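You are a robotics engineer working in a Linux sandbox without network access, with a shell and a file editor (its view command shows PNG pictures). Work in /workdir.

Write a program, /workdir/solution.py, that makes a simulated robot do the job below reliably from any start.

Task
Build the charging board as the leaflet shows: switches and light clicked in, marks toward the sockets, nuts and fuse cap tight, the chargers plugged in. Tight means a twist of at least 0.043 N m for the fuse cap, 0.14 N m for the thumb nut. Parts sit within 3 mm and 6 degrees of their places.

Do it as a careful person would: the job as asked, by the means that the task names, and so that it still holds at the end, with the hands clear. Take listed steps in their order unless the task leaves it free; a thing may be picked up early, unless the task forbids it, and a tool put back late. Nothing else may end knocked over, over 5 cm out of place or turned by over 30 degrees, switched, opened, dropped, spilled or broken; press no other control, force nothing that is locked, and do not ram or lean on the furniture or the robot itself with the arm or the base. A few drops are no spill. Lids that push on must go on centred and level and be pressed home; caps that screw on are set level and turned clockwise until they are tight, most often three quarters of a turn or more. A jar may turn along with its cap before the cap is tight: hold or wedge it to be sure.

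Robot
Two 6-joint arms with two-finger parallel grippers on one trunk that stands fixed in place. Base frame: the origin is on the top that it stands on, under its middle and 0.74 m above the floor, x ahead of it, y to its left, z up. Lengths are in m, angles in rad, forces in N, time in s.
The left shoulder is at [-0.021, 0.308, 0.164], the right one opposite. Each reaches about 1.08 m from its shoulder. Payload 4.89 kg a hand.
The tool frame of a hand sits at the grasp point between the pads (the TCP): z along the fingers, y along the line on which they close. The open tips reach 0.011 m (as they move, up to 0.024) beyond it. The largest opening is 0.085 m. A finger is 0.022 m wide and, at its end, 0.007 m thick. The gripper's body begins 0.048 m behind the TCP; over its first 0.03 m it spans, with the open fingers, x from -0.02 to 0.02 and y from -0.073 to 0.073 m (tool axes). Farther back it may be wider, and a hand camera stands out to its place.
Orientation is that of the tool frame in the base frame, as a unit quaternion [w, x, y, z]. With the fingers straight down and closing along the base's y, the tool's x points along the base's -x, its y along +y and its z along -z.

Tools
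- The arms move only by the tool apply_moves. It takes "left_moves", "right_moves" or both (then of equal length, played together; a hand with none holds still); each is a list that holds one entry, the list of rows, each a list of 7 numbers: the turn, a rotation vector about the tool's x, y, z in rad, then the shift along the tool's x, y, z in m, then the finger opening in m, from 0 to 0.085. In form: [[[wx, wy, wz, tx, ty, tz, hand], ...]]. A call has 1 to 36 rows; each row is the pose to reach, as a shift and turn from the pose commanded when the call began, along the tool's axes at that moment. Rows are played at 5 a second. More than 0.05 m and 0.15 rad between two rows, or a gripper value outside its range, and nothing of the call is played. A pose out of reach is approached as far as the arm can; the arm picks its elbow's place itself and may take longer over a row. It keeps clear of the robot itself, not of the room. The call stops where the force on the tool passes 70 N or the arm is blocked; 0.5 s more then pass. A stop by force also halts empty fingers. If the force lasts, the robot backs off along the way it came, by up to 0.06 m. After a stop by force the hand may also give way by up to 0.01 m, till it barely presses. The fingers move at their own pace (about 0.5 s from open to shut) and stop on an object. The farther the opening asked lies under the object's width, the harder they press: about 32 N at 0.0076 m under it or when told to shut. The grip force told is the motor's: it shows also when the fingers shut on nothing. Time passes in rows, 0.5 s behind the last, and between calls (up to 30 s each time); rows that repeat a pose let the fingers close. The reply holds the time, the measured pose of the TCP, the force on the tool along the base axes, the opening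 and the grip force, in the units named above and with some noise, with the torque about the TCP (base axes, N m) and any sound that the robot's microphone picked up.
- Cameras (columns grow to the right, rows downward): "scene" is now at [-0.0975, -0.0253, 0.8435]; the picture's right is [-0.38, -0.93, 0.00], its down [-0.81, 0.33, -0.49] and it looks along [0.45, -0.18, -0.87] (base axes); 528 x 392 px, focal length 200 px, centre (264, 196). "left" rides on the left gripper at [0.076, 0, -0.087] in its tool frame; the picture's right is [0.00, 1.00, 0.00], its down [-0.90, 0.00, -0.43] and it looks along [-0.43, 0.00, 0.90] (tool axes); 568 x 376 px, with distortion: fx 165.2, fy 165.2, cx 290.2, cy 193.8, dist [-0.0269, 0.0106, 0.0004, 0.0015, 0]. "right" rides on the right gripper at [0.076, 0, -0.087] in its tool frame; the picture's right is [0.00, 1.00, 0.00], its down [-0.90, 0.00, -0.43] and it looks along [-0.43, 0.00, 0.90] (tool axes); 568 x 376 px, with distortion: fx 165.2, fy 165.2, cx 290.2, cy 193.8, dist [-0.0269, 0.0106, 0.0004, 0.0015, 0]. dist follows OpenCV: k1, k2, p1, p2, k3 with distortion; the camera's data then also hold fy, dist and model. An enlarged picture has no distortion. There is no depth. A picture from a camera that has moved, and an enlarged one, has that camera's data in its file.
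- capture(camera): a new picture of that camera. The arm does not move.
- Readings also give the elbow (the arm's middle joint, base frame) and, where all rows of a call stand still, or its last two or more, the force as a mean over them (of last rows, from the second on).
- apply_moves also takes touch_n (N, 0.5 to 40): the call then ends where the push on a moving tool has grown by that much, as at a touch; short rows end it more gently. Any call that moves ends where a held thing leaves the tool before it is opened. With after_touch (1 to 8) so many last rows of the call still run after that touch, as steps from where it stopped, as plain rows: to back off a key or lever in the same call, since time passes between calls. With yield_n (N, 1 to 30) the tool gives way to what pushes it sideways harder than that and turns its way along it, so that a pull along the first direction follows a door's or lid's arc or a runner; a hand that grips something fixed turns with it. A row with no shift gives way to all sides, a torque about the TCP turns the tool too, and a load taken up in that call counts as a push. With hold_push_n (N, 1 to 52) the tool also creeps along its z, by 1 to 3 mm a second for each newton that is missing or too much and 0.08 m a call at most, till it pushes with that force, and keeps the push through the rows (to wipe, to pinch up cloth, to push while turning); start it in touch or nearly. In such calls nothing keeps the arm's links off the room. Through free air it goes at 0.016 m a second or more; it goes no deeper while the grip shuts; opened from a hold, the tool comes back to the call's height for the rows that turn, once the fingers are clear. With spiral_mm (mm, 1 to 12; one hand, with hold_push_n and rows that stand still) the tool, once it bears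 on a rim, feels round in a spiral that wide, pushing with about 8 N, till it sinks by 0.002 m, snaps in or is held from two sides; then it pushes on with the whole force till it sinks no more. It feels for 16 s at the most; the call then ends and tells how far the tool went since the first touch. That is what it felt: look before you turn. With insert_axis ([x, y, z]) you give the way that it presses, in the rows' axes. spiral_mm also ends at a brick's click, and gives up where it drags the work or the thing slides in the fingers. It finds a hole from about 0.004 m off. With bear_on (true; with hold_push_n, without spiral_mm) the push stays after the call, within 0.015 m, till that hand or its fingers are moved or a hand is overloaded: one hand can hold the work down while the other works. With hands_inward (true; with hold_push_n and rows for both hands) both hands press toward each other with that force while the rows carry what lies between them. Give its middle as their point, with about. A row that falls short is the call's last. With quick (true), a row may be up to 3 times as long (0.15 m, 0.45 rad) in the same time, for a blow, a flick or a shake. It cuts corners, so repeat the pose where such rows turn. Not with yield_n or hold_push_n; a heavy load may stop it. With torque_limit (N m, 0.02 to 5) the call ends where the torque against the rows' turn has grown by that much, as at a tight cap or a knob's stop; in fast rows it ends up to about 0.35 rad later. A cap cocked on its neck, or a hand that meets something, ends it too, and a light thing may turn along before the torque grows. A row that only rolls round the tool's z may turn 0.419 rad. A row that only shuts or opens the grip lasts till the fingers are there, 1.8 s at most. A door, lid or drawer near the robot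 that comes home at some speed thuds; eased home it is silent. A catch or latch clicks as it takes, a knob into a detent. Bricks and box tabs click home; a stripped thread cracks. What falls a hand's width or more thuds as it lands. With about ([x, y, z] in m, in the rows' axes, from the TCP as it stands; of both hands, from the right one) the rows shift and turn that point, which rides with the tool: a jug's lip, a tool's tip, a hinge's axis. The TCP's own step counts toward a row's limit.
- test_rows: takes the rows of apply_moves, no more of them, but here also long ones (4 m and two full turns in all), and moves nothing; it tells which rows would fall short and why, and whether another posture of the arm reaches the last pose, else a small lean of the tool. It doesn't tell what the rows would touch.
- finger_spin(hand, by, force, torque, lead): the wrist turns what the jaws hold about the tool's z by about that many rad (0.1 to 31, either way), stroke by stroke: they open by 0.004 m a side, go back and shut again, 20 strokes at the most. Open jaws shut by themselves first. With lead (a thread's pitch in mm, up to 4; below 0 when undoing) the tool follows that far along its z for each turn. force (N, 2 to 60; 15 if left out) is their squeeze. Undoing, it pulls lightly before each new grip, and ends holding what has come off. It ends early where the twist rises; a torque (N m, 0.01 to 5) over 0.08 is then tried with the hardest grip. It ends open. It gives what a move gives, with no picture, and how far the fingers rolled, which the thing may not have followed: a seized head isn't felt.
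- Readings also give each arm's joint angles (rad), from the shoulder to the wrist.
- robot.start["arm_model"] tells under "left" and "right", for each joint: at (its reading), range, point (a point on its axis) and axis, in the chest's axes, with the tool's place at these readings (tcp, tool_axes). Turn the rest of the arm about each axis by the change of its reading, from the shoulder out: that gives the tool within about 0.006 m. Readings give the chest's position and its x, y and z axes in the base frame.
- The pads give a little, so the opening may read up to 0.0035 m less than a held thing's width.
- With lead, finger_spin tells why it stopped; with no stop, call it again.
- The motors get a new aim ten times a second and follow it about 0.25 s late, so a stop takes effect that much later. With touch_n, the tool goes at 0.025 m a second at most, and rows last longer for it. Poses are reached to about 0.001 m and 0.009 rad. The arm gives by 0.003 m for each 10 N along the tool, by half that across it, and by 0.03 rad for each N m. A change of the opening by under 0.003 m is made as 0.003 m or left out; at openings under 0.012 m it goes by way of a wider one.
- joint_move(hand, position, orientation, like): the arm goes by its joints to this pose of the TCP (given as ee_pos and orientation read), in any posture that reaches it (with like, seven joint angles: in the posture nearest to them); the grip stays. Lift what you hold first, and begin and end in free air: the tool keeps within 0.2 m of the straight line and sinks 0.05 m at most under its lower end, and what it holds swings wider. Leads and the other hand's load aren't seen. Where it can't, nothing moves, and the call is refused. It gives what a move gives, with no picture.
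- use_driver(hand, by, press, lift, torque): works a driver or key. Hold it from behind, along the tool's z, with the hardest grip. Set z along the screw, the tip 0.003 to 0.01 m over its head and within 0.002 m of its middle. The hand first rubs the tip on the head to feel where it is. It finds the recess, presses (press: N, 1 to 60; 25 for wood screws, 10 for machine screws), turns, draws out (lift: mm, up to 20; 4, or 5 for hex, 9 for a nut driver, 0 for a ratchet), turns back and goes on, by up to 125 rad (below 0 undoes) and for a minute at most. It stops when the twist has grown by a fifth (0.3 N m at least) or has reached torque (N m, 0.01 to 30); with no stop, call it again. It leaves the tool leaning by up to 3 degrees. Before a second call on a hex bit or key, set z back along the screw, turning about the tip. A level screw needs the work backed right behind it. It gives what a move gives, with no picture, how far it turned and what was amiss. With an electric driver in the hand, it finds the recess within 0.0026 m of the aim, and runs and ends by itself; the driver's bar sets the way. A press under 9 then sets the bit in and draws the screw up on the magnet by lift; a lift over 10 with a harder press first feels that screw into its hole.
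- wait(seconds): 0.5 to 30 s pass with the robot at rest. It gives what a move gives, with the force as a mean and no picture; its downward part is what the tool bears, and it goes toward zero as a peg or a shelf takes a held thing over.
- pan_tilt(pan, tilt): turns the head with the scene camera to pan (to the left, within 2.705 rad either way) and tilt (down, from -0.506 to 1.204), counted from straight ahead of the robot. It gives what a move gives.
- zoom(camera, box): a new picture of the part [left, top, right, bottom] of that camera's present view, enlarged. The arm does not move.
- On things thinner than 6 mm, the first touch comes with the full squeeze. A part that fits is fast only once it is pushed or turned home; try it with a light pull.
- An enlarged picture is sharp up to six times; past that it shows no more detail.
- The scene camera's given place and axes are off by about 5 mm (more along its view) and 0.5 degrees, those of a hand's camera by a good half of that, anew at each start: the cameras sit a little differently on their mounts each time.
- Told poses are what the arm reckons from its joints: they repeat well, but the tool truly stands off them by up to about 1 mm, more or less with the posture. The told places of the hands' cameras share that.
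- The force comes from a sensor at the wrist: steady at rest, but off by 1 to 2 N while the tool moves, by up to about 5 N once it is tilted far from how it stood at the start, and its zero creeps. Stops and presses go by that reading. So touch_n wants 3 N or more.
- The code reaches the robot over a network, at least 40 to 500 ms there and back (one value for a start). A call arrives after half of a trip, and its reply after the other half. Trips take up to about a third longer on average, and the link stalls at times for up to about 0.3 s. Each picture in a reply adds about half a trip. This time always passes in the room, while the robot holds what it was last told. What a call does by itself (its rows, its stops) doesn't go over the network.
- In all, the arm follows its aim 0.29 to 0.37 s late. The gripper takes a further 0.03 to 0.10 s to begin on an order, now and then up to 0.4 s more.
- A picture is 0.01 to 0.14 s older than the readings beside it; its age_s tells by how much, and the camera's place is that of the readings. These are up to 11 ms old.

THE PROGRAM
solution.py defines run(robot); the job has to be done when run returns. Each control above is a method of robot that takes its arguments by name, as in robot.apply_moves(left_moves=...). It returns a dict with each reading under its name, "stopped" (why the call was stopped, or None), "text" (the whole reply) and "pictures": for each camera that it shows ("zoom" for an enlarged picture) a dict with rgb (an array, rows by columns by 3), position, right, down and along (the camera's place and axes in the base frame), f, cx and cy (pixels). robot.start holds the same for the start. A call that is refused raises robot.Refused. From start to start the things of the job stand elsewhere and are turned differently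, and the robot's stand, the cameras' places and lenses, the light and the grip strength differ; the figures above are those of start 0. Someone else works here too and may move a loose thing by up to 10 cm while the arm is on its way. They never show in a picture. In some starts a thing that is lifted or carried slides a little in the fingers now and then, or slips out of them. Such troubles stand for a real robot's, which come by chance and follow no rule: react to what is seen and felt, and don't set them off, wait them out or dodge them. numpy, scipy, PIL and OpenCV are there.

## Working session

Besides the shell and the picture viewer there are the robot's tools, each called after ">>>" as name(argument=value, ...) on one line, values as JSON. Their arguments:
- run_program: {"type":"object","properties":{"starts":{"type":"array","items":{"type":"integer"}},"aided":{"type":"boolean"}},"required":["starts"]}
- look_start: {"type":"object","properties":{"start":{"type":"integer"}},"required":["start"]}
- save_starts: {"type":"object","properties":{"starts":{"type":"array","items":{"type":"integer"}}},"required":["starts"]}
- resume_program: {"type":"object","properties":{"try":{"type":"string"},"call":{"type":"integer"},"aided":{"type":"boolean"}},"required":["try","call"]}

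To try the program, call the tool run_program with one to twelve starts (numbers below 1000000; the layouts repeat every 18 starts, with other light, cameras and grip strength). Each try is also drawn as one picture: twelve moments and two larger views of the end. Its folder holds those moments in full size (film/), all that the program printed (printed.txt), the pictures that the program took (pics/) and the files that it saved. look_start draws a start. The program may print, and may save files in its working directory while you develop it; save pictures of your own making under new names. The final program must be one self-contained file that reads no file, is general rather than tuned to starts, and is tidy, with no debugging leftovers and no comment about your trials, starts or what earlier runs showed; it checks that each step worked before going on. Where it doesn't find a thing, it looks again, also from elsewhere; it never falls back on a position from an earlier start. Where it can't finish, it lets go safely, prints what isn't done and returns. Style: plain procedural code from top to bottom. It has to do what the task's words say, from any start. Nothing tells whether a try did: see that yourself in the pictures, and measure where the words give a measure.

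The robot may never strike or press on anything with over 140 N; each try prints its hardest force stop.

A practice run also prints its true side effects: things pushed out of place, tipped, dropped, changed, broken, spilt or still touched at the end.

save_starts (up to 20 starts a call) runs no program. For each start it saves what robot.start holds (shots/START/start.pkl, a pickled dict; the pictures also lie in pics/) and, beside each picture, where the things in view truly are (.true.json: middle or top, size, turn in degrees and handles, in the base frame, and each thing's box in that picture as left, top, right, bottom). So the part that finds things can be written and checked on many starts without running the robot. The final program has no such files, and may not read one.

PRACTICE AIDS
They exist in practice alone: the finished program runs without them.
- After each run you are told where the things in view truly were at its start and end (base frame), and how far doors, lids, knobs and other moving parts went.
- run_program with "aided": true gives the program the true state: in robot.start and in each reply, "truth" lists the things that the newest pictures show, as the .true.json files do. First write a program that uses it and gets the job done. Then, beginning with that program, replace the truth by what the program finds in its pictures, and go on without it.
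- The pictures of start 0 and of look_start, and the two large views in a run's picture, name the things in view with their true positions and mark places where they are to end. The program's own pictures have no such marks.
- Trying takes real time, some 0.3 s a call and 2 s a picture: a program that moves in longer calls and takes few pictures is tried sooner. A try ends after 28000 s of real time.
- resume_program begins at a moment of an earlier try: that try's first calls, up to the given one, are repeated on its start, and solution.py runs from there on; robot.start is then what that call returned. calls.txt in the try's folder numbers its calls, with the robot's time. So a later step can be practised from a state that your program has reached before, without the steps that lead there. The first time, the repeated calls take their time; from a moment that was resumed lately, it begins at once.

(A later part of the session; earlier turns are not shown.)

View /workdir/tmp/m0.png

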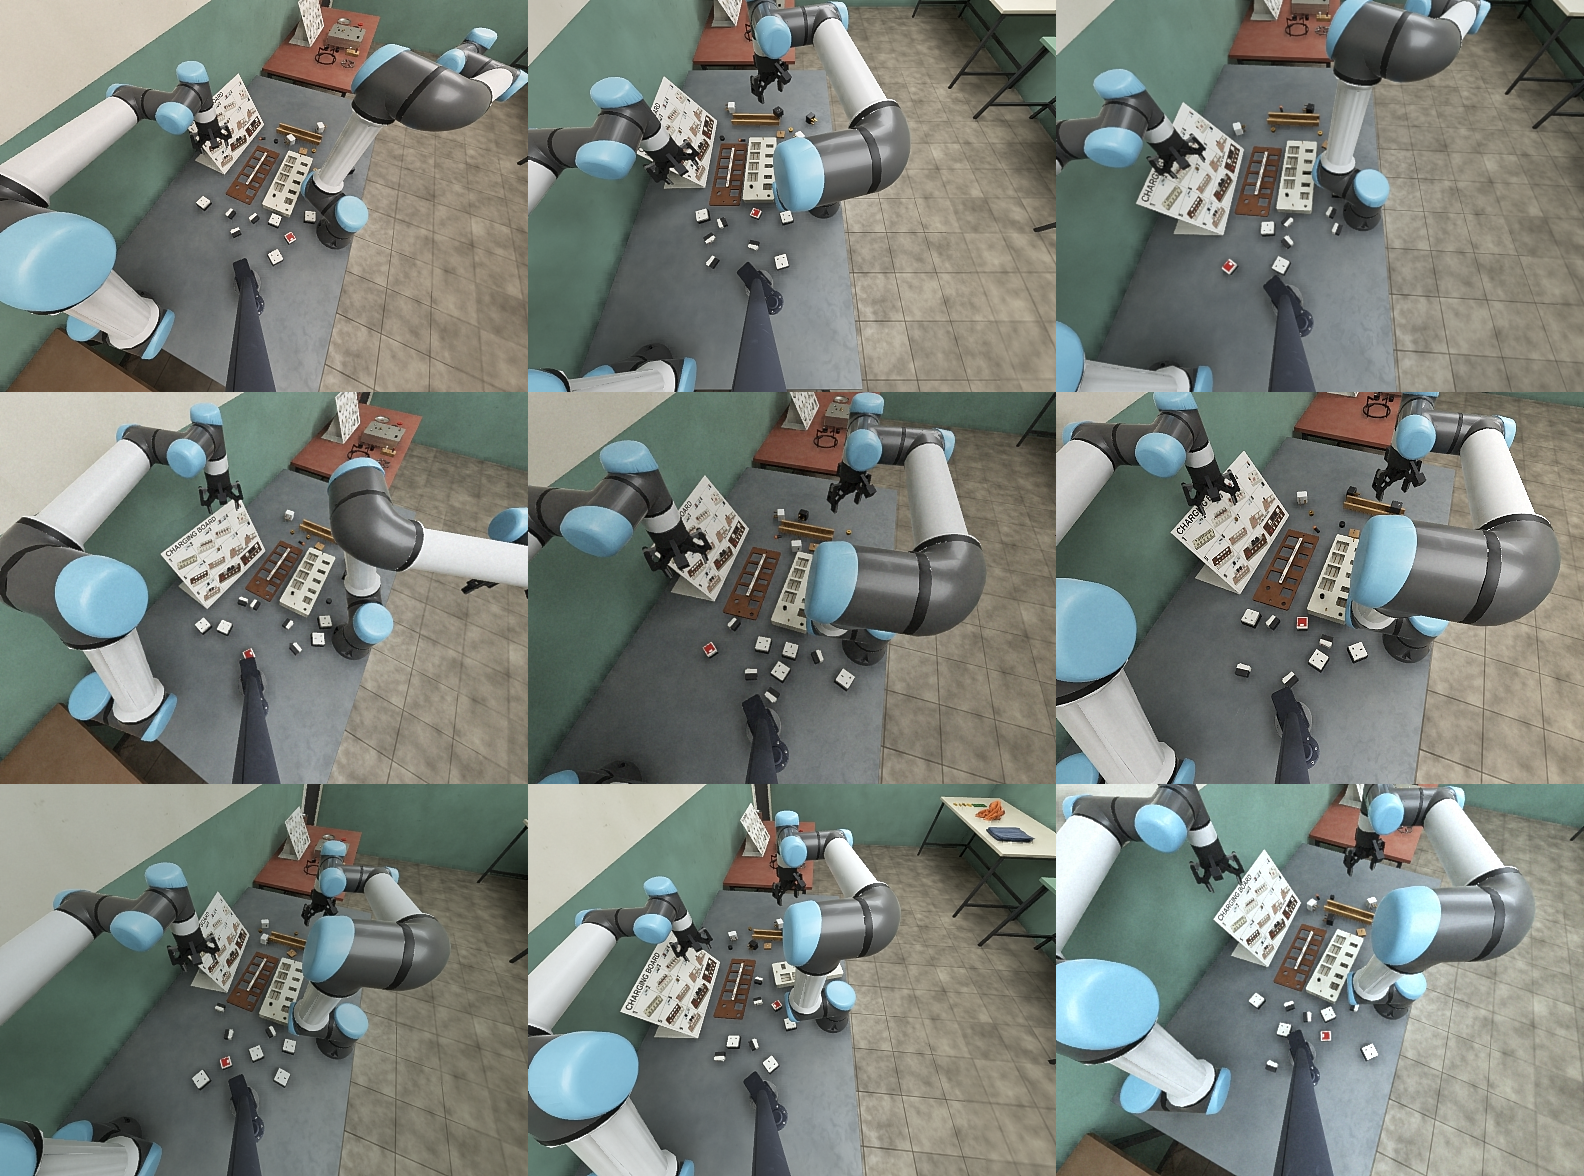

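View /workdir/tmp/m1.png

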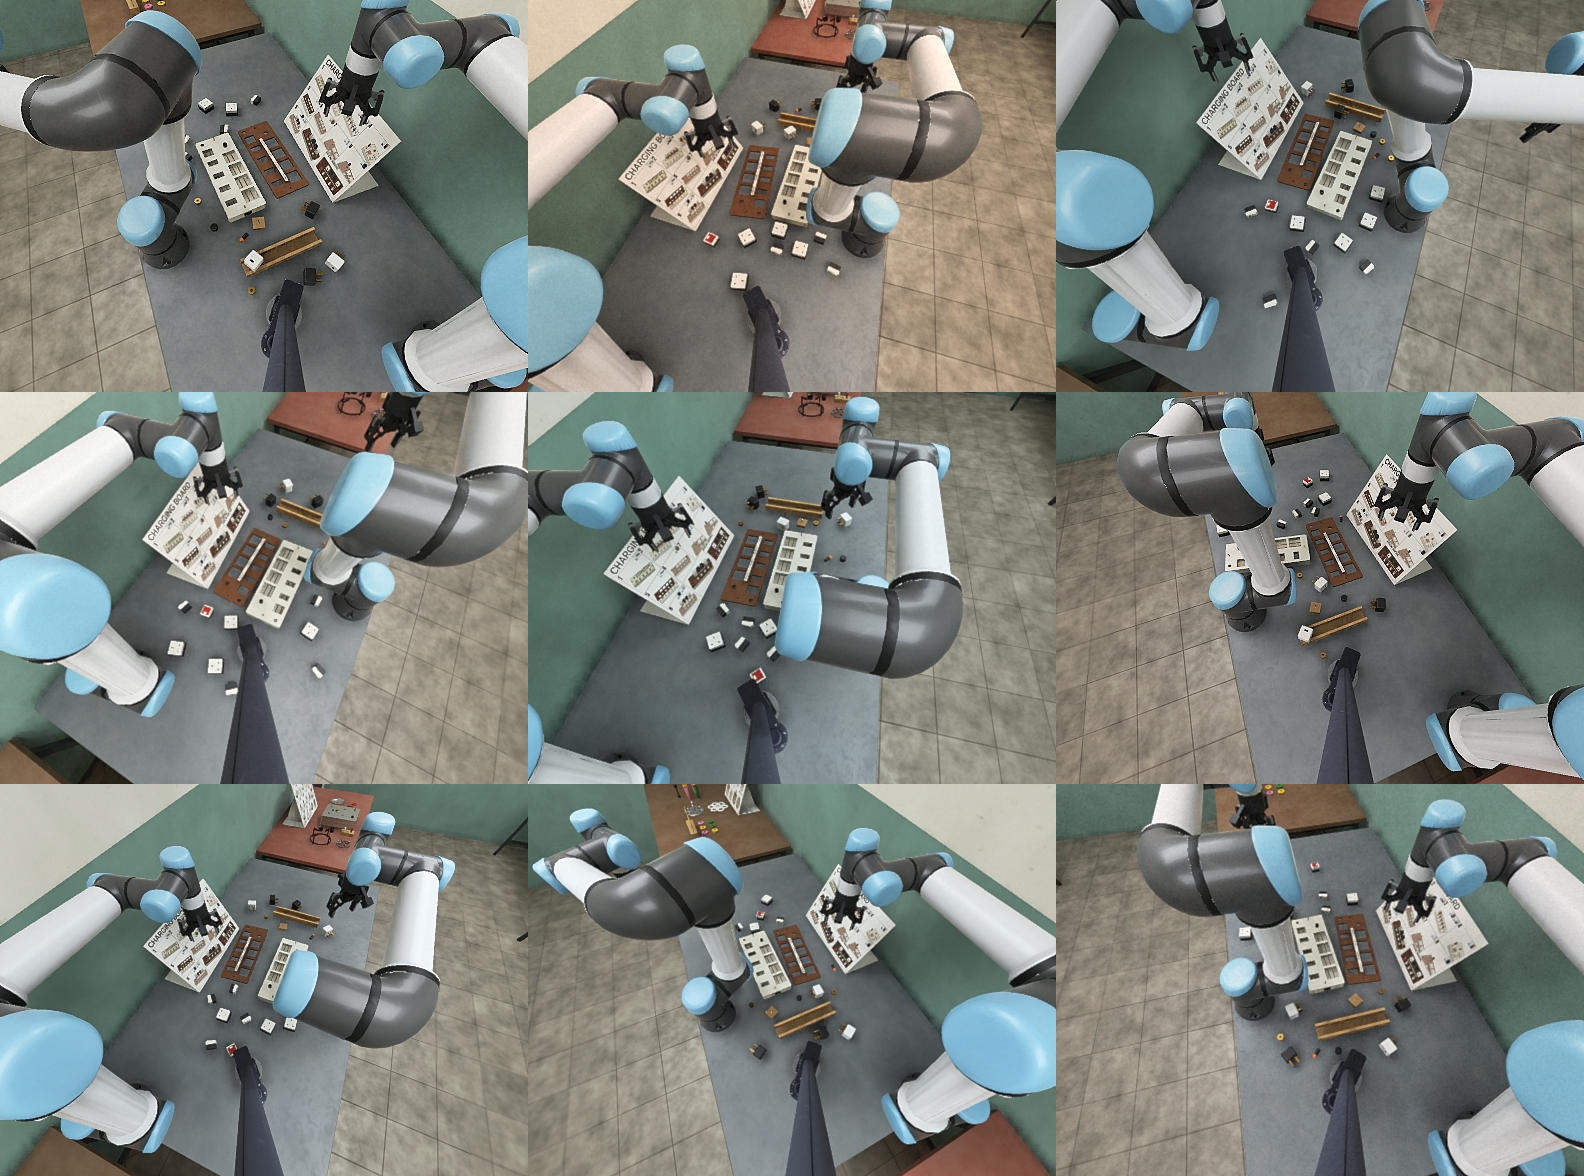

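```bash
cd /workdir; cat > solution.py <<'E'
import numpy as np
from PIL import Image
def run(robot):
    print([a for a in dir(robot) if not a.startswith('_')])
    print(robot.start.get('truth'))
    def z(cam, box, name):
        r = robot.zoom(camera=cam, box=box)
        p = r['pictures']['zoom']
        print(name, p['rgb'].shape, {k:v for k,v in p.items() if k!='rgb'}, r.get('time_s'))
        print(r['text'])
        Image.fromarray(p['rgb']).save(name+'.png')
    z('scene',[155,100,265,220],'leaf')
    z('scene',[160,110,230,180],'leaf1')
    z('scene',[195,105,265,175],'leaf2')
    z('scene',[175,150,245,220],'leaf3')
    z('scene',[245,140,345,230],'board')
    z('scene',[280,110,350,165],'far')
    z('scene',[185,195,345,280],'near')
E
```

```text
(no output)
```

>>> run_program(starts=[3], aided=true)

```text
start 3: the program ran to its end; ended at 2 s after 7 calls; force stops 0; side effects: none; picture: runs/003_start3/film.png
truly, at the start (base frame, m): charging board base middle [0.372, -0.353, 0.026], turned -43.0 degrees; socket module middle [0.157, -0.345, 0.015], turned -100.0 degrees; socket module middle [0.236, 0.064, 0.015], turned 53.0 degrees; socket module middle [0.095, -0.289, 0.015], turned -18.0 degrees; socket module middle [0.265, 0.149, 0.015], turned -59.0 degrees; board cover middle [0.482, -0.225, 0.011], turned -45.0 degrees; fuse middle [0.56, -0.487, 0.017], turned -52.0 degrees; small switch middle [0.187, -0.194, 0.011], turned -116.0 degrees; small switch middle [0.339, -0.032, 0.011], turned -8.0 degrees; small switch middle [0.309, -0.081, 0.011], turned 73.0 degrees; small switch middle [0.083, -0.193, 0.011], turned -40.0 degrees; main switch middle [0.102, -0.009, 0.017], turned -169.0 degrees; pilot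 light middle [0.606, -0.403, 0.007], turned 32.0 degrees; thumb nut middle [0.635, -0.451, 0.009], turned -173.0 degrees; thumb nut middle [0.692, -0.38, 0.009], turned 159.0 degrees; fuse cap middle [0.248, -0.405, 0.01], turned 128.0 degrees
truly, at the end (base frame, m): charging board base middle [0.372, -0.353, 0.026], turned -43.0 degrees; socket module middle [0.157, -0.345, 0.015], turned -100.0 degrees; socket module middle [0.236, 0.064, 0.015], turned 53.0 degrees; socket module middle [0.095, -0.289, 0.015], turned -18.0 degrees; socket module middle [0.265, 0.149, 0.015], turned -59.0 degrees; board cover middle [0.482, -0.225, 0.011], turned -45.0 degrees; fuse middle [0.56, -0.487, 0.017], turned -52.0 degrees; small switch middle [0.187, -0.194, 0.011], turned -116.0 degrees; small switch middle [0.339, -0.032, 0.011], turned -8.0 degrees; small switch middle [0.309, -0.081, 0.011], turned 73.0 degrees; small switch middle [0.083, -0.193, 0.011], turned -40.0 degrees; main switch middle [0.102, -0.009, 0.017], turned -169.0 degrees; pilot light middle [0.606, -0.403, 0.007], turned 32.0 degrees; thumb nut middle [0.635, -0.451, 0.009], turned -173.0 degrees; thumb nut middle [0.692, -0.38, 0.009], turned 159.0 degrees; fuse cap middle [0.248, -0.405, 0.01], turned 128.0 degrees
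1, 0.017], 'yaw': -173.0, 'tilt': 0, 'foot_top_z': [0.0, 0.017]}, {'name': 'thumb nut', 'centre': [0.692, -0.38, 0.009], 'size': [0.022, 0.021, 0.017], 'yaw': 159.0, 'tilt': 0, 'foot_top_z': [0.0, 0.017]}, {'name': 'fuse cap', 'centre': [0.248, -0.405, 0.01], 'size': [0.024, 0.024, 0.019], 'yaw': 128.0, 'tilt': 0, 'foot_top_z': [0.0, 0.019]}]
leaf (392, 528, 3) {'position': array([-0.0924, -0.0171,  0.8458]), 'right': array([-0.2455, -0.9694,  0.    ]), 'down': array([-0.83  ,  0.2102, -0.5166]), 'along': array([ 0.5008, -0.1268, -0.8562]), 'f': 684.2, 'cx': 440.4, 'cy': 313.6, 'age_s': 0.053} None
3.27 times; it has an f, cx and cy of its own
leaf1 (392, 528, 3) {'position': array([-0.0924, -0.0171,  0.8458]), 'right': array([-0.2455, -0.9694,  0.    ]), 'down': array([-0.83  ,  0.2102, -0.5166]), 'along': array([ 0.5008, -0.1268, -0.8562]), 'f': 1173.0, 'cx': 650.4, 'cy': 481.6, 'age_s': 0.026} None
5.60 times; it has an f, cx and cy of its own
leaf2 (392, 528, 3) {'position': array([-0.0924, -0.0171,  0.8458]), 'right': array([-0.2455, -0.9694,  0.    ]), 'down': array([-0.83  ,  0.2102, -0.5166]), 'along': array([ 0.5008, -0.1268, -0.8562]), 'f': 1173.0, 'cx': 454.4, 'cy': 509.6, 'age_s': 0.042} None
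5.60 times; it has an f, cx and cy of its own
leaf3 (392, 528, 3) {'position': array([-0.0924, -0.0171,  0.8458]), 'right': array([-0.2455, -0.9694,  0.    ]), 'down': array([-0.83  ,  0.2102, -0.5166]), 'along': array([ 0.5008, -0.1268, -0.8562]), 'f': 1173.0, 'cx': 566.4, 'cy': 257.6, 'age_s': 0.035} None
5.60 times; it has an f, cx and cy of its own
board (392, 528, 3) {'position': array([-0.0924, -0.0171,  0.8458]), 'right': array([-0.2455, -0.9694,  0.    ]), 'down': array([-0.83  ,  0.2102, -0.5166]), 'along': array([ 0.5008, -0.1268, -0.8562]), 'f': 912.3, 'cx': 129.0, 'cy': 243.9, 'age_s': 0.047} None
4.35 times; it has an f, cx and cy of its own
far (392, 528, 3) {'position': array([-0.0924, -0.0171,  0.8458]), 'right': array([-0.2455, -0.9694,  0.    ]), 'down': array([-0.83  ,  0.2102, -0.5166]), 'along': array([ 0.5008, -0.1268, -0.8562]), 'f': 1492.9, 'cx': -99.5, 'cy': 612.9, 'age_s': 0.026} None
7.13 times; it has an f, cx and cy of its own
near (392, 528, 3) {'position': array([-0.0924, -0.0171,  0.8458]), 'right': array([-0.2455, -0.9694,  0.    ]), 'down': array([-0.83  ,  0.2102, -0.5166]), 'along': array([ 0.5008, -0.1268, -0.8562]), 'f': 691.2, 'cx': 260.7, 'cy': 59.1, 'age_s': 0.039} None
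3.30 times; it has an f, cx and cy of its own
```

```bash
cd /workdir; ls -R runs/003_start3; cat runs/003_start3/calls.txt; head -c 600 runs/003_start3/printed.txt; cat > tmp/mont.py <<'E'
import sys, numpy as np
from PIL import Image
out=sys.argv[1]; n=int(sys.argv[2]); fs=sys.argv[3:]
ims=[Image.open(f).convert('RGB') for f in fs]
w=max(i.width for i in ims); h=max(i.height for i in ims)
M=Image.new('RGB',(w*n,h*((len(ims)+n-1)//n)))
for k,i in enumerate(ims): M.paste(i,((k%n)*w,(k//n)*h))
M.save(out)
E
cd runs/003_start3; python3 ../../tmp/mont.py ../../tmp/a.png 3 $(find . -name 'leaf*.png'|sort) $(find . -name 'board.png' -o -name far.png -o -name near.png)
```

```text
runs/003_start3:
board.png
calls.txt
far.png
film
film.png
leaf.png
leaf1.png
leaf2.png
leaf3.png
near.png
pics
printed.txt
solution.py

runs/003_start3/film:
00_0s.png
01_0s.png
02_0s.png
03_0s.png
04_0s.png
05_0s.png
06_2s.png
07_2s.png
08_2s.png
09_2s.png
10_2s.png
11_2s.png

runs/003_start3/pics:
000_left.json
000_left.png
000_right.json
000_right.png
000_scene.json
000_scene.png
001_zoom.json
001_zoom.png
002_zoom.json
002_zoom.png
003_zoom.json
003_zoom.png
004_zoom.json
004_zoom.png
005_zoom.json
005_zoom.png
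006_zoom.json
006_zoom.png
007_zoom.json
007_zoom.png
1 0.1 s zoom
2 0.3 s zoom
3 0.6 s zoom
4 0.8 s zoom
5 1.1 s zoom
6 1.4 s zoom
7 1.7 s zoom
['Refused', 'start']
[{'name': 'charging board base', 'centre': [0.372, -0.353, 0.026], 'size': [0.352, 0.136, 0.052], 'yaw': -43.0, 'tilt': 0, 'foot_top_z': [0.0, 0.052]}, {'name': 'socket module', 'centre': [0.157, -0.345, 0.015], 'size': [0.05, 0.05, 0.03], 'yaw': -100.0, 'tilt': 0, 'foot_top_z': [0.0, 0.03]}, {'name': 'socket module', 'centre': [0.236, 0.064, 0.015], 'size': [0.05, 0.05, 0.03], 'yaw': 53.0, 'tilt': 0, 'foot_top_z': [0.0, 0.03]}, {'name': 'socket module', 'centre': [0.095, -0.289, 0.015], 'size': [0.05, 0.05, 0.03], 'yaw': -18.0, 'tilt': 0, 'foot_top_z': [0.0, 0.03]}, {'nam
```

View /workdir/tmp/a.png

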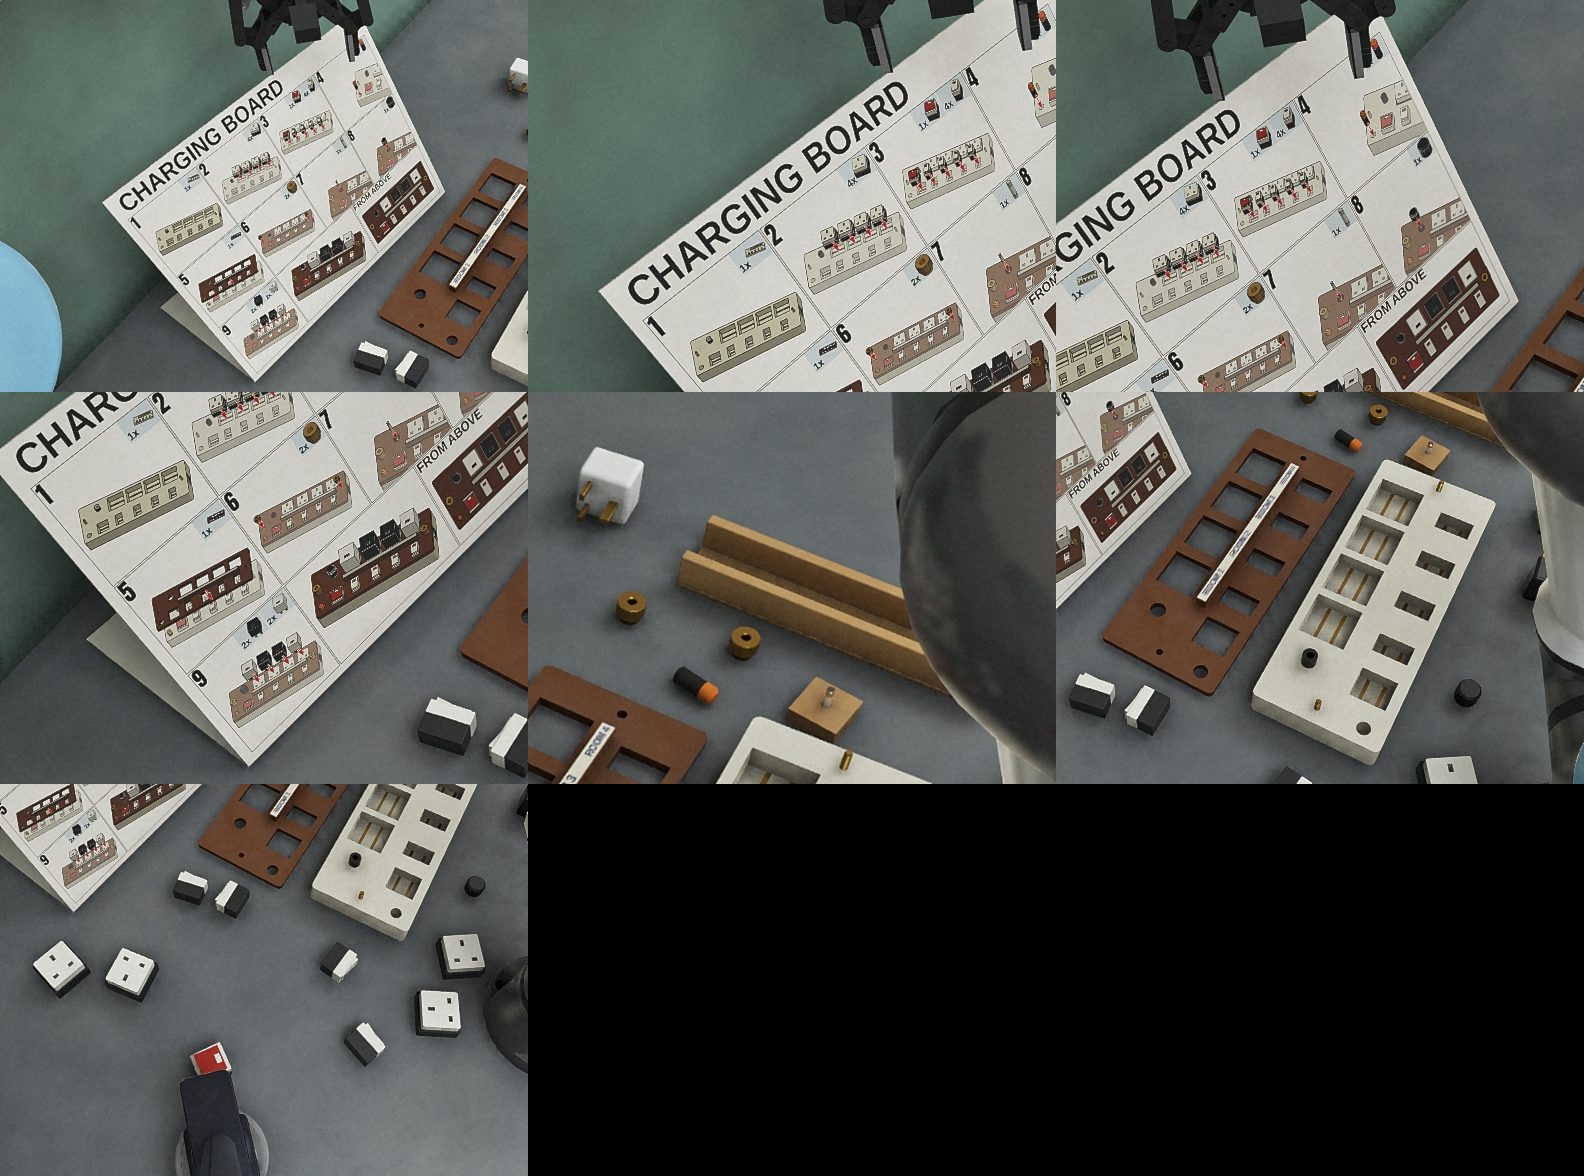

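View /workdir/runs/003_start3/film.png

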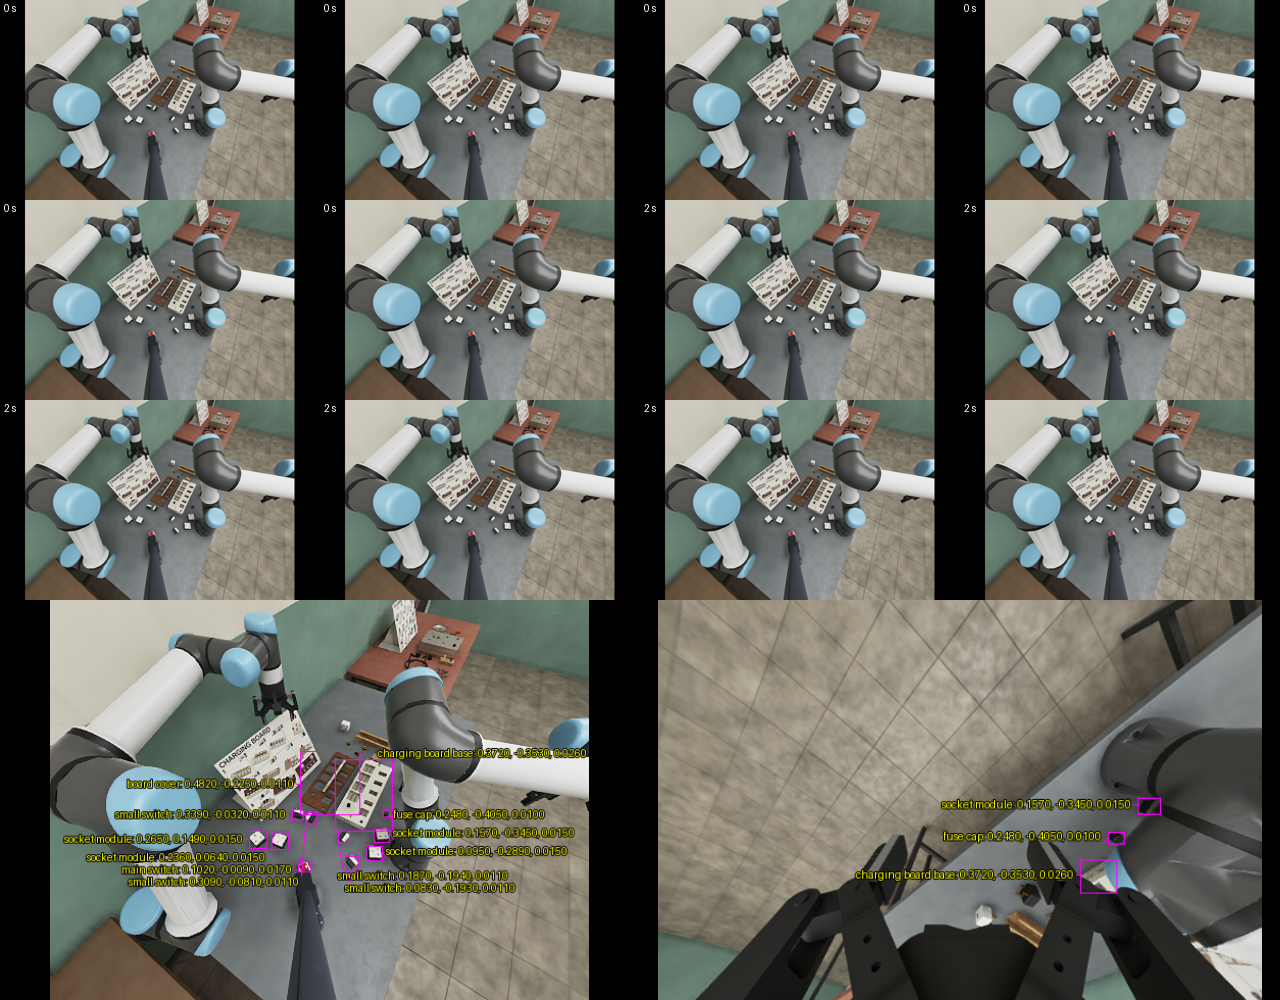

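```bash
cd /workdir; mkdir -p dev; cat > dev/xlib.py <<'E'
import numpy as np, time, pickle
from PIL import Image
from scipy.spatial.transform import Rotation as Rot
np.set_printoptions(precision=4, suppress=True, linewidth=160)
S={}
def qmat(q): return Rot.from_quat([q[1],q[2],q[3],q[0]]).as_matrix()
def mquat(R):
    q=Rot.from_matrix(R).as_quat(); return [q[3],q[0],q[1],q[2]]
def rv(v): return Rot.from_rotvec(v).as_matrix()
def down(yaw,tilt=0.):
    # camera side (tool +x) points to yaw; tilt>0 leans the body to the camera side
    return rv([0,0,yaw])@np.diag([1.,-1,-1])@rv([0,-tilt,0])
def init(robot):
    S['robot']=robot; S['r']=robot.start
    for h in ('left','right'):
        S[h]=[np.array(robot.start[h+'_ee_pos']),qmat(robot.start[h+'_orientation']),min(0.085,robot.start[h+'_opening'])]
def meas(h):
    r=S['r']; return np.array(r[h+'_ee_pos']),qmat(r[h+'_orientation'])
def sync(h):
    S[h][0],S[h][1]=meas(h)
def move(h,p=None,R=None,o=None,step=0.045,rstep=0.14,hold=0,**kw):
    p0,R0,o0=S[h]
    p=p0 if p is None else np.array(p,float); R=R0 if R is None else R; o=o0 if o is None else o
    w=Rot.from_matrix(R0.T@R).as_rotvec()
    n=int(max(1,np.ceil(np.linalg.norm(p-p0)/step),np.ceil(np.linalg.norm(w)/rstep)))
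    poses=[(p0+(p-p0)*k/n,R0@rv(w*k/n)) for k in range(1,n+1)]
    poses+=[poses[-1]]*hold
    for i in range(0,len(poses),36):
        a,A,_=S[h]
        rows=[[*map(float,Rot.from_matrix(A.T@Q).as_rotvec()),*map(float,A.T@(q-a)),float(o)] for q,Q in poses[i:i+36]]
        r=S['robot'].apply_moves(**{h+'_moves':[rows]},**kw)
        S['r']=r
        S[h]=[*poses[i:i+36][-1],o]
        if r['stopped']:
            print('STOP',r['stopped']); sync(h); break
    return r
def jmove(h,p,R,like=None):
    kw={} if like is None else {'like':list(map(float,like))}
    r=S['robot'].joint_move(hand=h,position=list(map(float,p)),orientation=list(map(float,mquat(R))),**kw)
    S['r']=r; S[h][0]=np.array(p,float); S[h][1]=R
    return r
CAM={}
def distort(c,P):
    v=np.atleast_2d(P)-c['position']
    x=v@c['right']/(v@c['along']); y=v@c['down']/(v@c['along'])
    if 'dist' in c:
        k1,k2,p1,p2,k3=c['dist']; r2=x*x+y*y; g=1+k1*r2+k2*r2*r2+k3*r2**3
        x,y=x*g+2*p1*x*y+p2*(r2+2*x*x), y*g+p1*(r2+2*y*y)+2*p2*x*y
    return np.stack([c['f']*x+c['cx'],c.get('fy',c['f'])*y+c['cy']],-1)
def cam_now(h):
    c0=S['robot'].start['pictures'][h]
    if h=='scene': return c0
    p0=np.array(S['robot'].start[h+'_ee_pos']); R0=qmat(S['robot'].start[h+'_orientation'])
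    p,R=meas(h); D=R@R0.T
    c=dict(c0); c['position']=p+D@(c0['position']-p0)
    for k in ('right','down','along'): c[k]=D@c0[k]
    return c
def save(name,pic,h=None):
    Image.fromarray(pic['rgb']).save(name+'.png')
    pickle.dump({'pic':pic,'r':{k:v for k,v in S['r'].items() if k!='pictures'}},open(name+'.pkl','wb'))
def zoom_at(h,P,times,name):
    c=cam_now(h); u,v=distort(c,P)[0]; H,W=c['rgb'].shape[:2]
    w,hh=W/times/2,H/times/2
    u=np.clip(u,w,W-w); v=np.clip(v,hh,H-hh)
    r=S['robot'].zoom(camera=h,box=[int(round(u-w)),int(round(v-hh)),int(round(u+w)),int(round(v+hh))])
    save(name,r['pictures']['zoom']); return r['pictures']['zoom']
def cap(h,name):
    r=S['robot'].capture(camera=h); save(name,r['pictures'][h]); return r['pictures'][h]
E
cat > dev/e1.py <<'E'
def run(robot):
    init(robot)
    t=time.time()
    r=move('left',[0.35,0.35,0.4],down(np.pi))
    print(time.time()-t); print(r['text']); print(r.keys(), r['pictures'].keys())
    t=time.time()
    r=move('right',[0.069,-0.7673,0.38])
    r=jmove('right',[0.45,-0.25,0.33],down(np.radians(-135),0.0))
    print(time.time()-t); print(r['text'])
    r=move('right',[0.50,-0.14,0.30],down(np.radians(-135),0.0))
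    print(r['text'])
    c=cap('right','full')
    L=np.array([0.585,-0.035,0.12])
    zoom_at('right',L,1.8,'leaf')
    a=np.array([0.7071,-0.7071,0]); b=np.array([0.3,0.3,0.9])
    k=0
    for j in (0.07,0,-0.07):
        for i in (-0.12,-0.04,0.04,0.12):
            zoom_at('right',L+a*i+b*j,5,f'l{k:02d}'); k+=1
E
cat dev/xlib.py dev/e1.py > solution.py
```

```text
(no output)
```

>>> run_program(starts=[3])

```text
start 3: the program ran to its end; ended at 13 s after 18 calls; force stops 0; side effects: none; picture: runs/004_start3/film.png
truly, at the start (base frame, m): charging board base middle [0.372, -0.353, 0.026], turned -43.0 degrees; socket module middle [0.157, -0.345, 0.015], turned -100.0 degrees; socket module middle [0.236, 0.064, 0.015], turned 53.0 degrees; socket module middle [0.095, -0.289, 0.015], turned -18.0 degrees; socket module middle [0.265, 0.149, 0.015], turned -59.0 degrees; board cover middle [0.482, -0.225, 0.011], turned -45.0 degrees; fuse middle [0.56, -0.487, 0.017], turned -52.0 degrees; small switch middle [0.187, -0.194, 0.011], turned -116.0 degrees; small switch middle [0.339, -0.032, 0.011], turned -8.0 degrees; small switch middle [0.309, -0.081, 0.011], turned 73.0 degrees; small switch middle [0.083, -0.193, 0.011], turned -40.0 degrees; main switch middle [0.102, -0.009, 0.017], turned -169.0 degrees; pilot light middle [0.606, -0.403, 0.007], turned 32.0 degrees; thumb nut middle [0.635, -0.451, 0.009], turned -173.0 degrees; thumb nut middle [0.692, -0.38, 0.009], turned 159.0 degrees; fuse cap middle [0.248, -0.405, 0.01], turned 128.0 degrees
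truly, at the end (base frame, m): charging board base middle [0.372, -0.353, 0.026], turned -43.0 degrees; socket module middle [0.157, -0.345, 0.015], turned -100.0 degrees; socket module middle [0.236, 0.064, 0.015], turned 53.0 degrees; socket module middle [0.095, -0.289, 0.015], turned -18.0 degrees; socket module middle [0.265, 0.149, 0.015], turned -59.0 degrees; board cover middle [0.482, -0.225, 0.011], turned -45.0 degrees; fuse middle [0.56, -0.487, 0.017], turned -52.0 degrees; small switch middle [0.187, -0.194, 0.011], turned -116.0 degrees; small switch middle [0.339, -0.032, 0.011], turned -8.0 degrees; small switch middle [0.309, -0.081, 0.011], turned 73.0 degrees; small switch middle [0.083, -0.193, 0.011], turned -40.0 degrees; main switch middle [0.102, -0.009, 0.017], turned -169.0 degrees; pilot light middle [0.606, -0.403, 0.007], turned 32.0 degrees; thumb nut middle [0.635, -0.451, 0.009], turned -173.0 degrees; thumb nut middle [0.692, -0.38, 0.009], turned 159.0 degrees; fuse cap middle [0.248, -0.405, 0.01], turned 128.0 degrees
.5, 0.0, -0.2]
right_moment: [0.0, 0.07, 0.0]
right_opening: 0.0851
right_gripper_force: 0.0
right_joint angles: [-1.941, -0.41, 0.0, 2.084, 1.674, 1.571, -1.939]
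right_elbow: [0.1281, -0.2649, 0.554]
left joints allow a turn about the tool's z of: [2.793, -3.142]
chest position: [0.0002, -0.0, 0.164]
chest axes: [[1.0, 0.0001, 0.0], [-0.0001, 1.0, 0.0], [0.0, 0.0, 1.0]]
head pan, tilt: [-0.248, 1.028]
dict_keys(['stopped', 'text', 'time_s', 'left_ee_pos', 'left_orientation', 'left_contact_force', 'left_moment', 'left_opening', 'left_gripper_force', 'left_joint angles', 'left_elbow', 'right_ee_pos', 'right_orientation', 'right_contact_force', 'right_moment', 'right_opening', 'right_gripper_force', 'right_joint angles', 'right_elbow', "left joints allow a turn about the tool's z of", 'chest position', 'chest axes', 'head pan, tilt', 'pictures']) dict_keys([])
6.7394561767578125
time_s: 7.2
left_ee_pos: [0.3498, 0.3498, 0.4004]
left_orientation: [0.001, 0.0, 1.0, -0.001]
left_contact_force: [-1.3, -0.8, -0.1]
left_moment: [0.13, -0.19, 0.01]
left_opening: 0.0851
left_gripper_force: 0.1
left_joint angles: [-0.23, -0.518, 0.0, 1.808, 1.29, 1.569, -0.23]
left_elbow: [-0.1441, 0.365, 0.5329]
right_ee_pos: [0.4498, -0.2497, 0.3302]
right_orientation: [-0.002, -0.381, 0.925, -0.001]
right_contact_force: [0.4, -0.9, -0.2]
right_moment: [0.15, 0.06, 0.0]
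right_opening: 0.0851
right_gripper_force: 0.0
right_joint angles: [0.093, -0.208, 0.0, 1.796, 1.587, 1.573, -0.688]
right_elbow: [-0.028, -0.4211, 0.5799]
chest position: [0.0002, -0.0, 0.164]
chest axes: [[1.0, 0.0001, 0.0], [-0.0001, 1.0, 0.0], [0.0, 0.0, 1.0]]
head pan, tilt: [-0.248, 1.028]
time_s: 8.6
left_ee_pos: [0.3499, 0.3499, 0.4004]
left_orientation: [0.001, 0.0, 1.0, -0.001]
left_contact_force: [-0.9, -0.6, 0.1]
left_moment: [0.09, -0.14, 0.0]
left_opening: 0.0851
left_gripper_force: 0.0
left_joint angles: [-0.23, -0.518, 0.0, 1.808, 1.292, 1.569, -0.23]
left_elbow: [-0.1441, 0.365, 0.5329]
right_ee_pos: [0.5001, -0.1394, 0.2996]
right_orientation: [-0.003, -0.381, 0.925, -0.001]
right_contact_force: [0.1, -0.3, -0.7]
right_moment: [0.07, 0.01, -0.01]
right_opening: 0.0851
right_gripper_force: 0.2
right_joint angles: [0.309, 0.038, 0.0, 1.651, 1.684, 1.574, -0.473]
right_elbow: [0.074, -0.408, 0.589]
right joints allow a turn about the tool's z of: [3.491, -2.443]
chest position: [0.0002, -0.0, 0.164]
chest axes: [[1.0, 0.0001, 0.0], [-0.0001, 1.0, 0.0], [0.0, 0.0, 1.0]]
head pan, tilt: [-0.248, 1.028]
```

```bash
cd /workdir/runs/004_start3; python3 ../../tmp/mont.py ../../tmp/a.png 4 l0[0-9].png l1[01].png; python3 ../../tmp/mont.py ../../tmp/b.png 2 full.png leaf.png
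```

```text
(no output)
```

View /workdir/tmp/b.png

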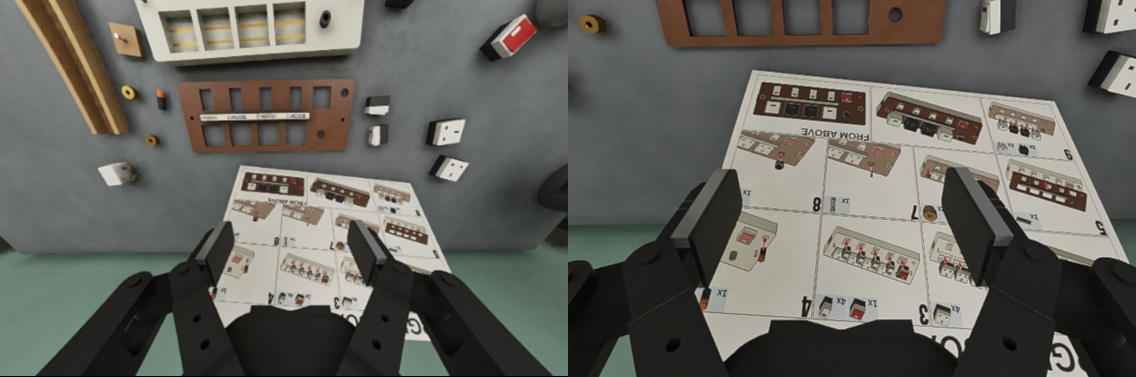

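```bash
cd /workdir; cat > dev/e1.py <<'E'
def run(robot):
    init(robot)
    r=move('left',[0.35,0.35,0.4],down(np.pi))
    r=move('right',[0.069,-0.7673,0.38])
    r=jmove('right',[0.45,-0.25,0.33],down(np.radians(45),0.0))
    r=move('right',[0.43,-0.21,0.22],down(np.radians(45),-0.8))
    print(r['right_joint angles'])
    c=cap('right','full')
    L=np.array([0.585,-0.035,0.12])
    zoom_at('right',L,1.8,'leaf')
    a=np.array([0.7071,-0.7071,0]); b=np.array([0.3,0.3,0.9])
    k=0
    for j in (0.05,-0.02,-0.09):
        for i in (-0.12,-0.04,0.04,0.12):
            zoom_at('right',L+a*i+b*j,6,f'l{k:02d}'); k+=1
E
cat dev/xlib.py dev/e1.py > solution.py
```

```text
(no output)
```

>>> run_program(starts=[3], aided=true)

```text
start 3: the program ran to its end; ended at 16 s after 18 calls; force stops 0; side effects: none; picture: runs/005_start3/film.png
truly, at the start (base frame, m): charging board base middle [0.372, -0.353, 0.026], turned -43.0 degrees; socket module middle [0.157, -0.345, 0.015], turned -100.0 degrees; socket module middle [0.236, 0.064, 0.015], turned 53.0 degrees; socket module middle [0.095, -0.289, 0.015], turned -18.0 degrees; socket module middle [0.265, 0.149, 0.015], turned -59.0 degrees; board cover middle [0.482, -0.225, 0.011], turned -45.0 degrees; fuse middle [0.56, -0.487, 0.017], turned -52.0 degrees; small switch middle [0.187, -0.194, 0.011], turned -116.0 degrees; small switch middle [0.339, -0.032, 0.011], turned -8.0 degrees; small switch middle [0.309, -0.081, 0.011], turned 73.0 degrees; small switch middle [0.083, -0.193, 0.011], turned -40.0 degrees; main switch middle [0.102, -0.009, 0.017], turned -169.0 degrees; pilot light middle [0.606, -0.403, 0.007], turned 32.0 degrees; thumb nut middle [0.635, -0.451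, 0.009], turned -173.0 degrees; thumb nut middle [0.692, -0.38, 0.009], turned 159.0 degrees; fuse cap middle [0.248, -0.405, 0.01], turned 128.0 degrees
truly, at the end (base frame, m): charging board base middle [0.372, -0.353, 0.026], turned -43.0 degrees; socket module middle [0.236, 0.064, 0.015], turned 53.0 degrees; socket module middle [0.265, 0.149, 0.015], turned -59.0 degrees; board cover middle [0.482, -0.225, 0.011], turned -45.0 degrees; fuse middle [0.56, -0.487, 0.017], turned -52.0 degrees; small switch middle [0.187, -0.194, 0.011], turned -116.0 degrees; small switch middle [0.339, -0.032, 0.011], turned -8.0 degrees; small switch middle [0.309, -0.081, 0.011], turned 73.0 degrees; small switch middle [0.083, -0.193, 0.011], turned -40.0 degrees; main switch middle [0.102, -0.009, 0.017], turned -169.0 degrees; pilot light middle [0.606, -0.403, 0.007], turned 32.0 degrees; thumb nut middle [0.635, -0.451, 0.009], turned -173.0 degrees; thumb nut middle [0.692, -0.38, 0.009], turned 159.0 degrees; fuse cap middle [0.248, -0.405, 0.01], turned 128.0 degrees; phone charger middle [0.532, -0.71, 0.021], turned 60.0 degrees; phone charger middle [0.355, -0.547, 0.021], turned -38.0 degrees
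[-0.199, -0.483, 0.0, 2.595, 2.63, 0.93, 2.335]
```

```bash
cd /workdir/runs/005_start3; python3 ../../tmp/mont.py ../../tmp/a.png 4 l0[0-9].png l1[01].png; python3 ../../tmp/mont.py ../../tmp/b.png 2 full.png leaf.png
```

```text
(no output)
```

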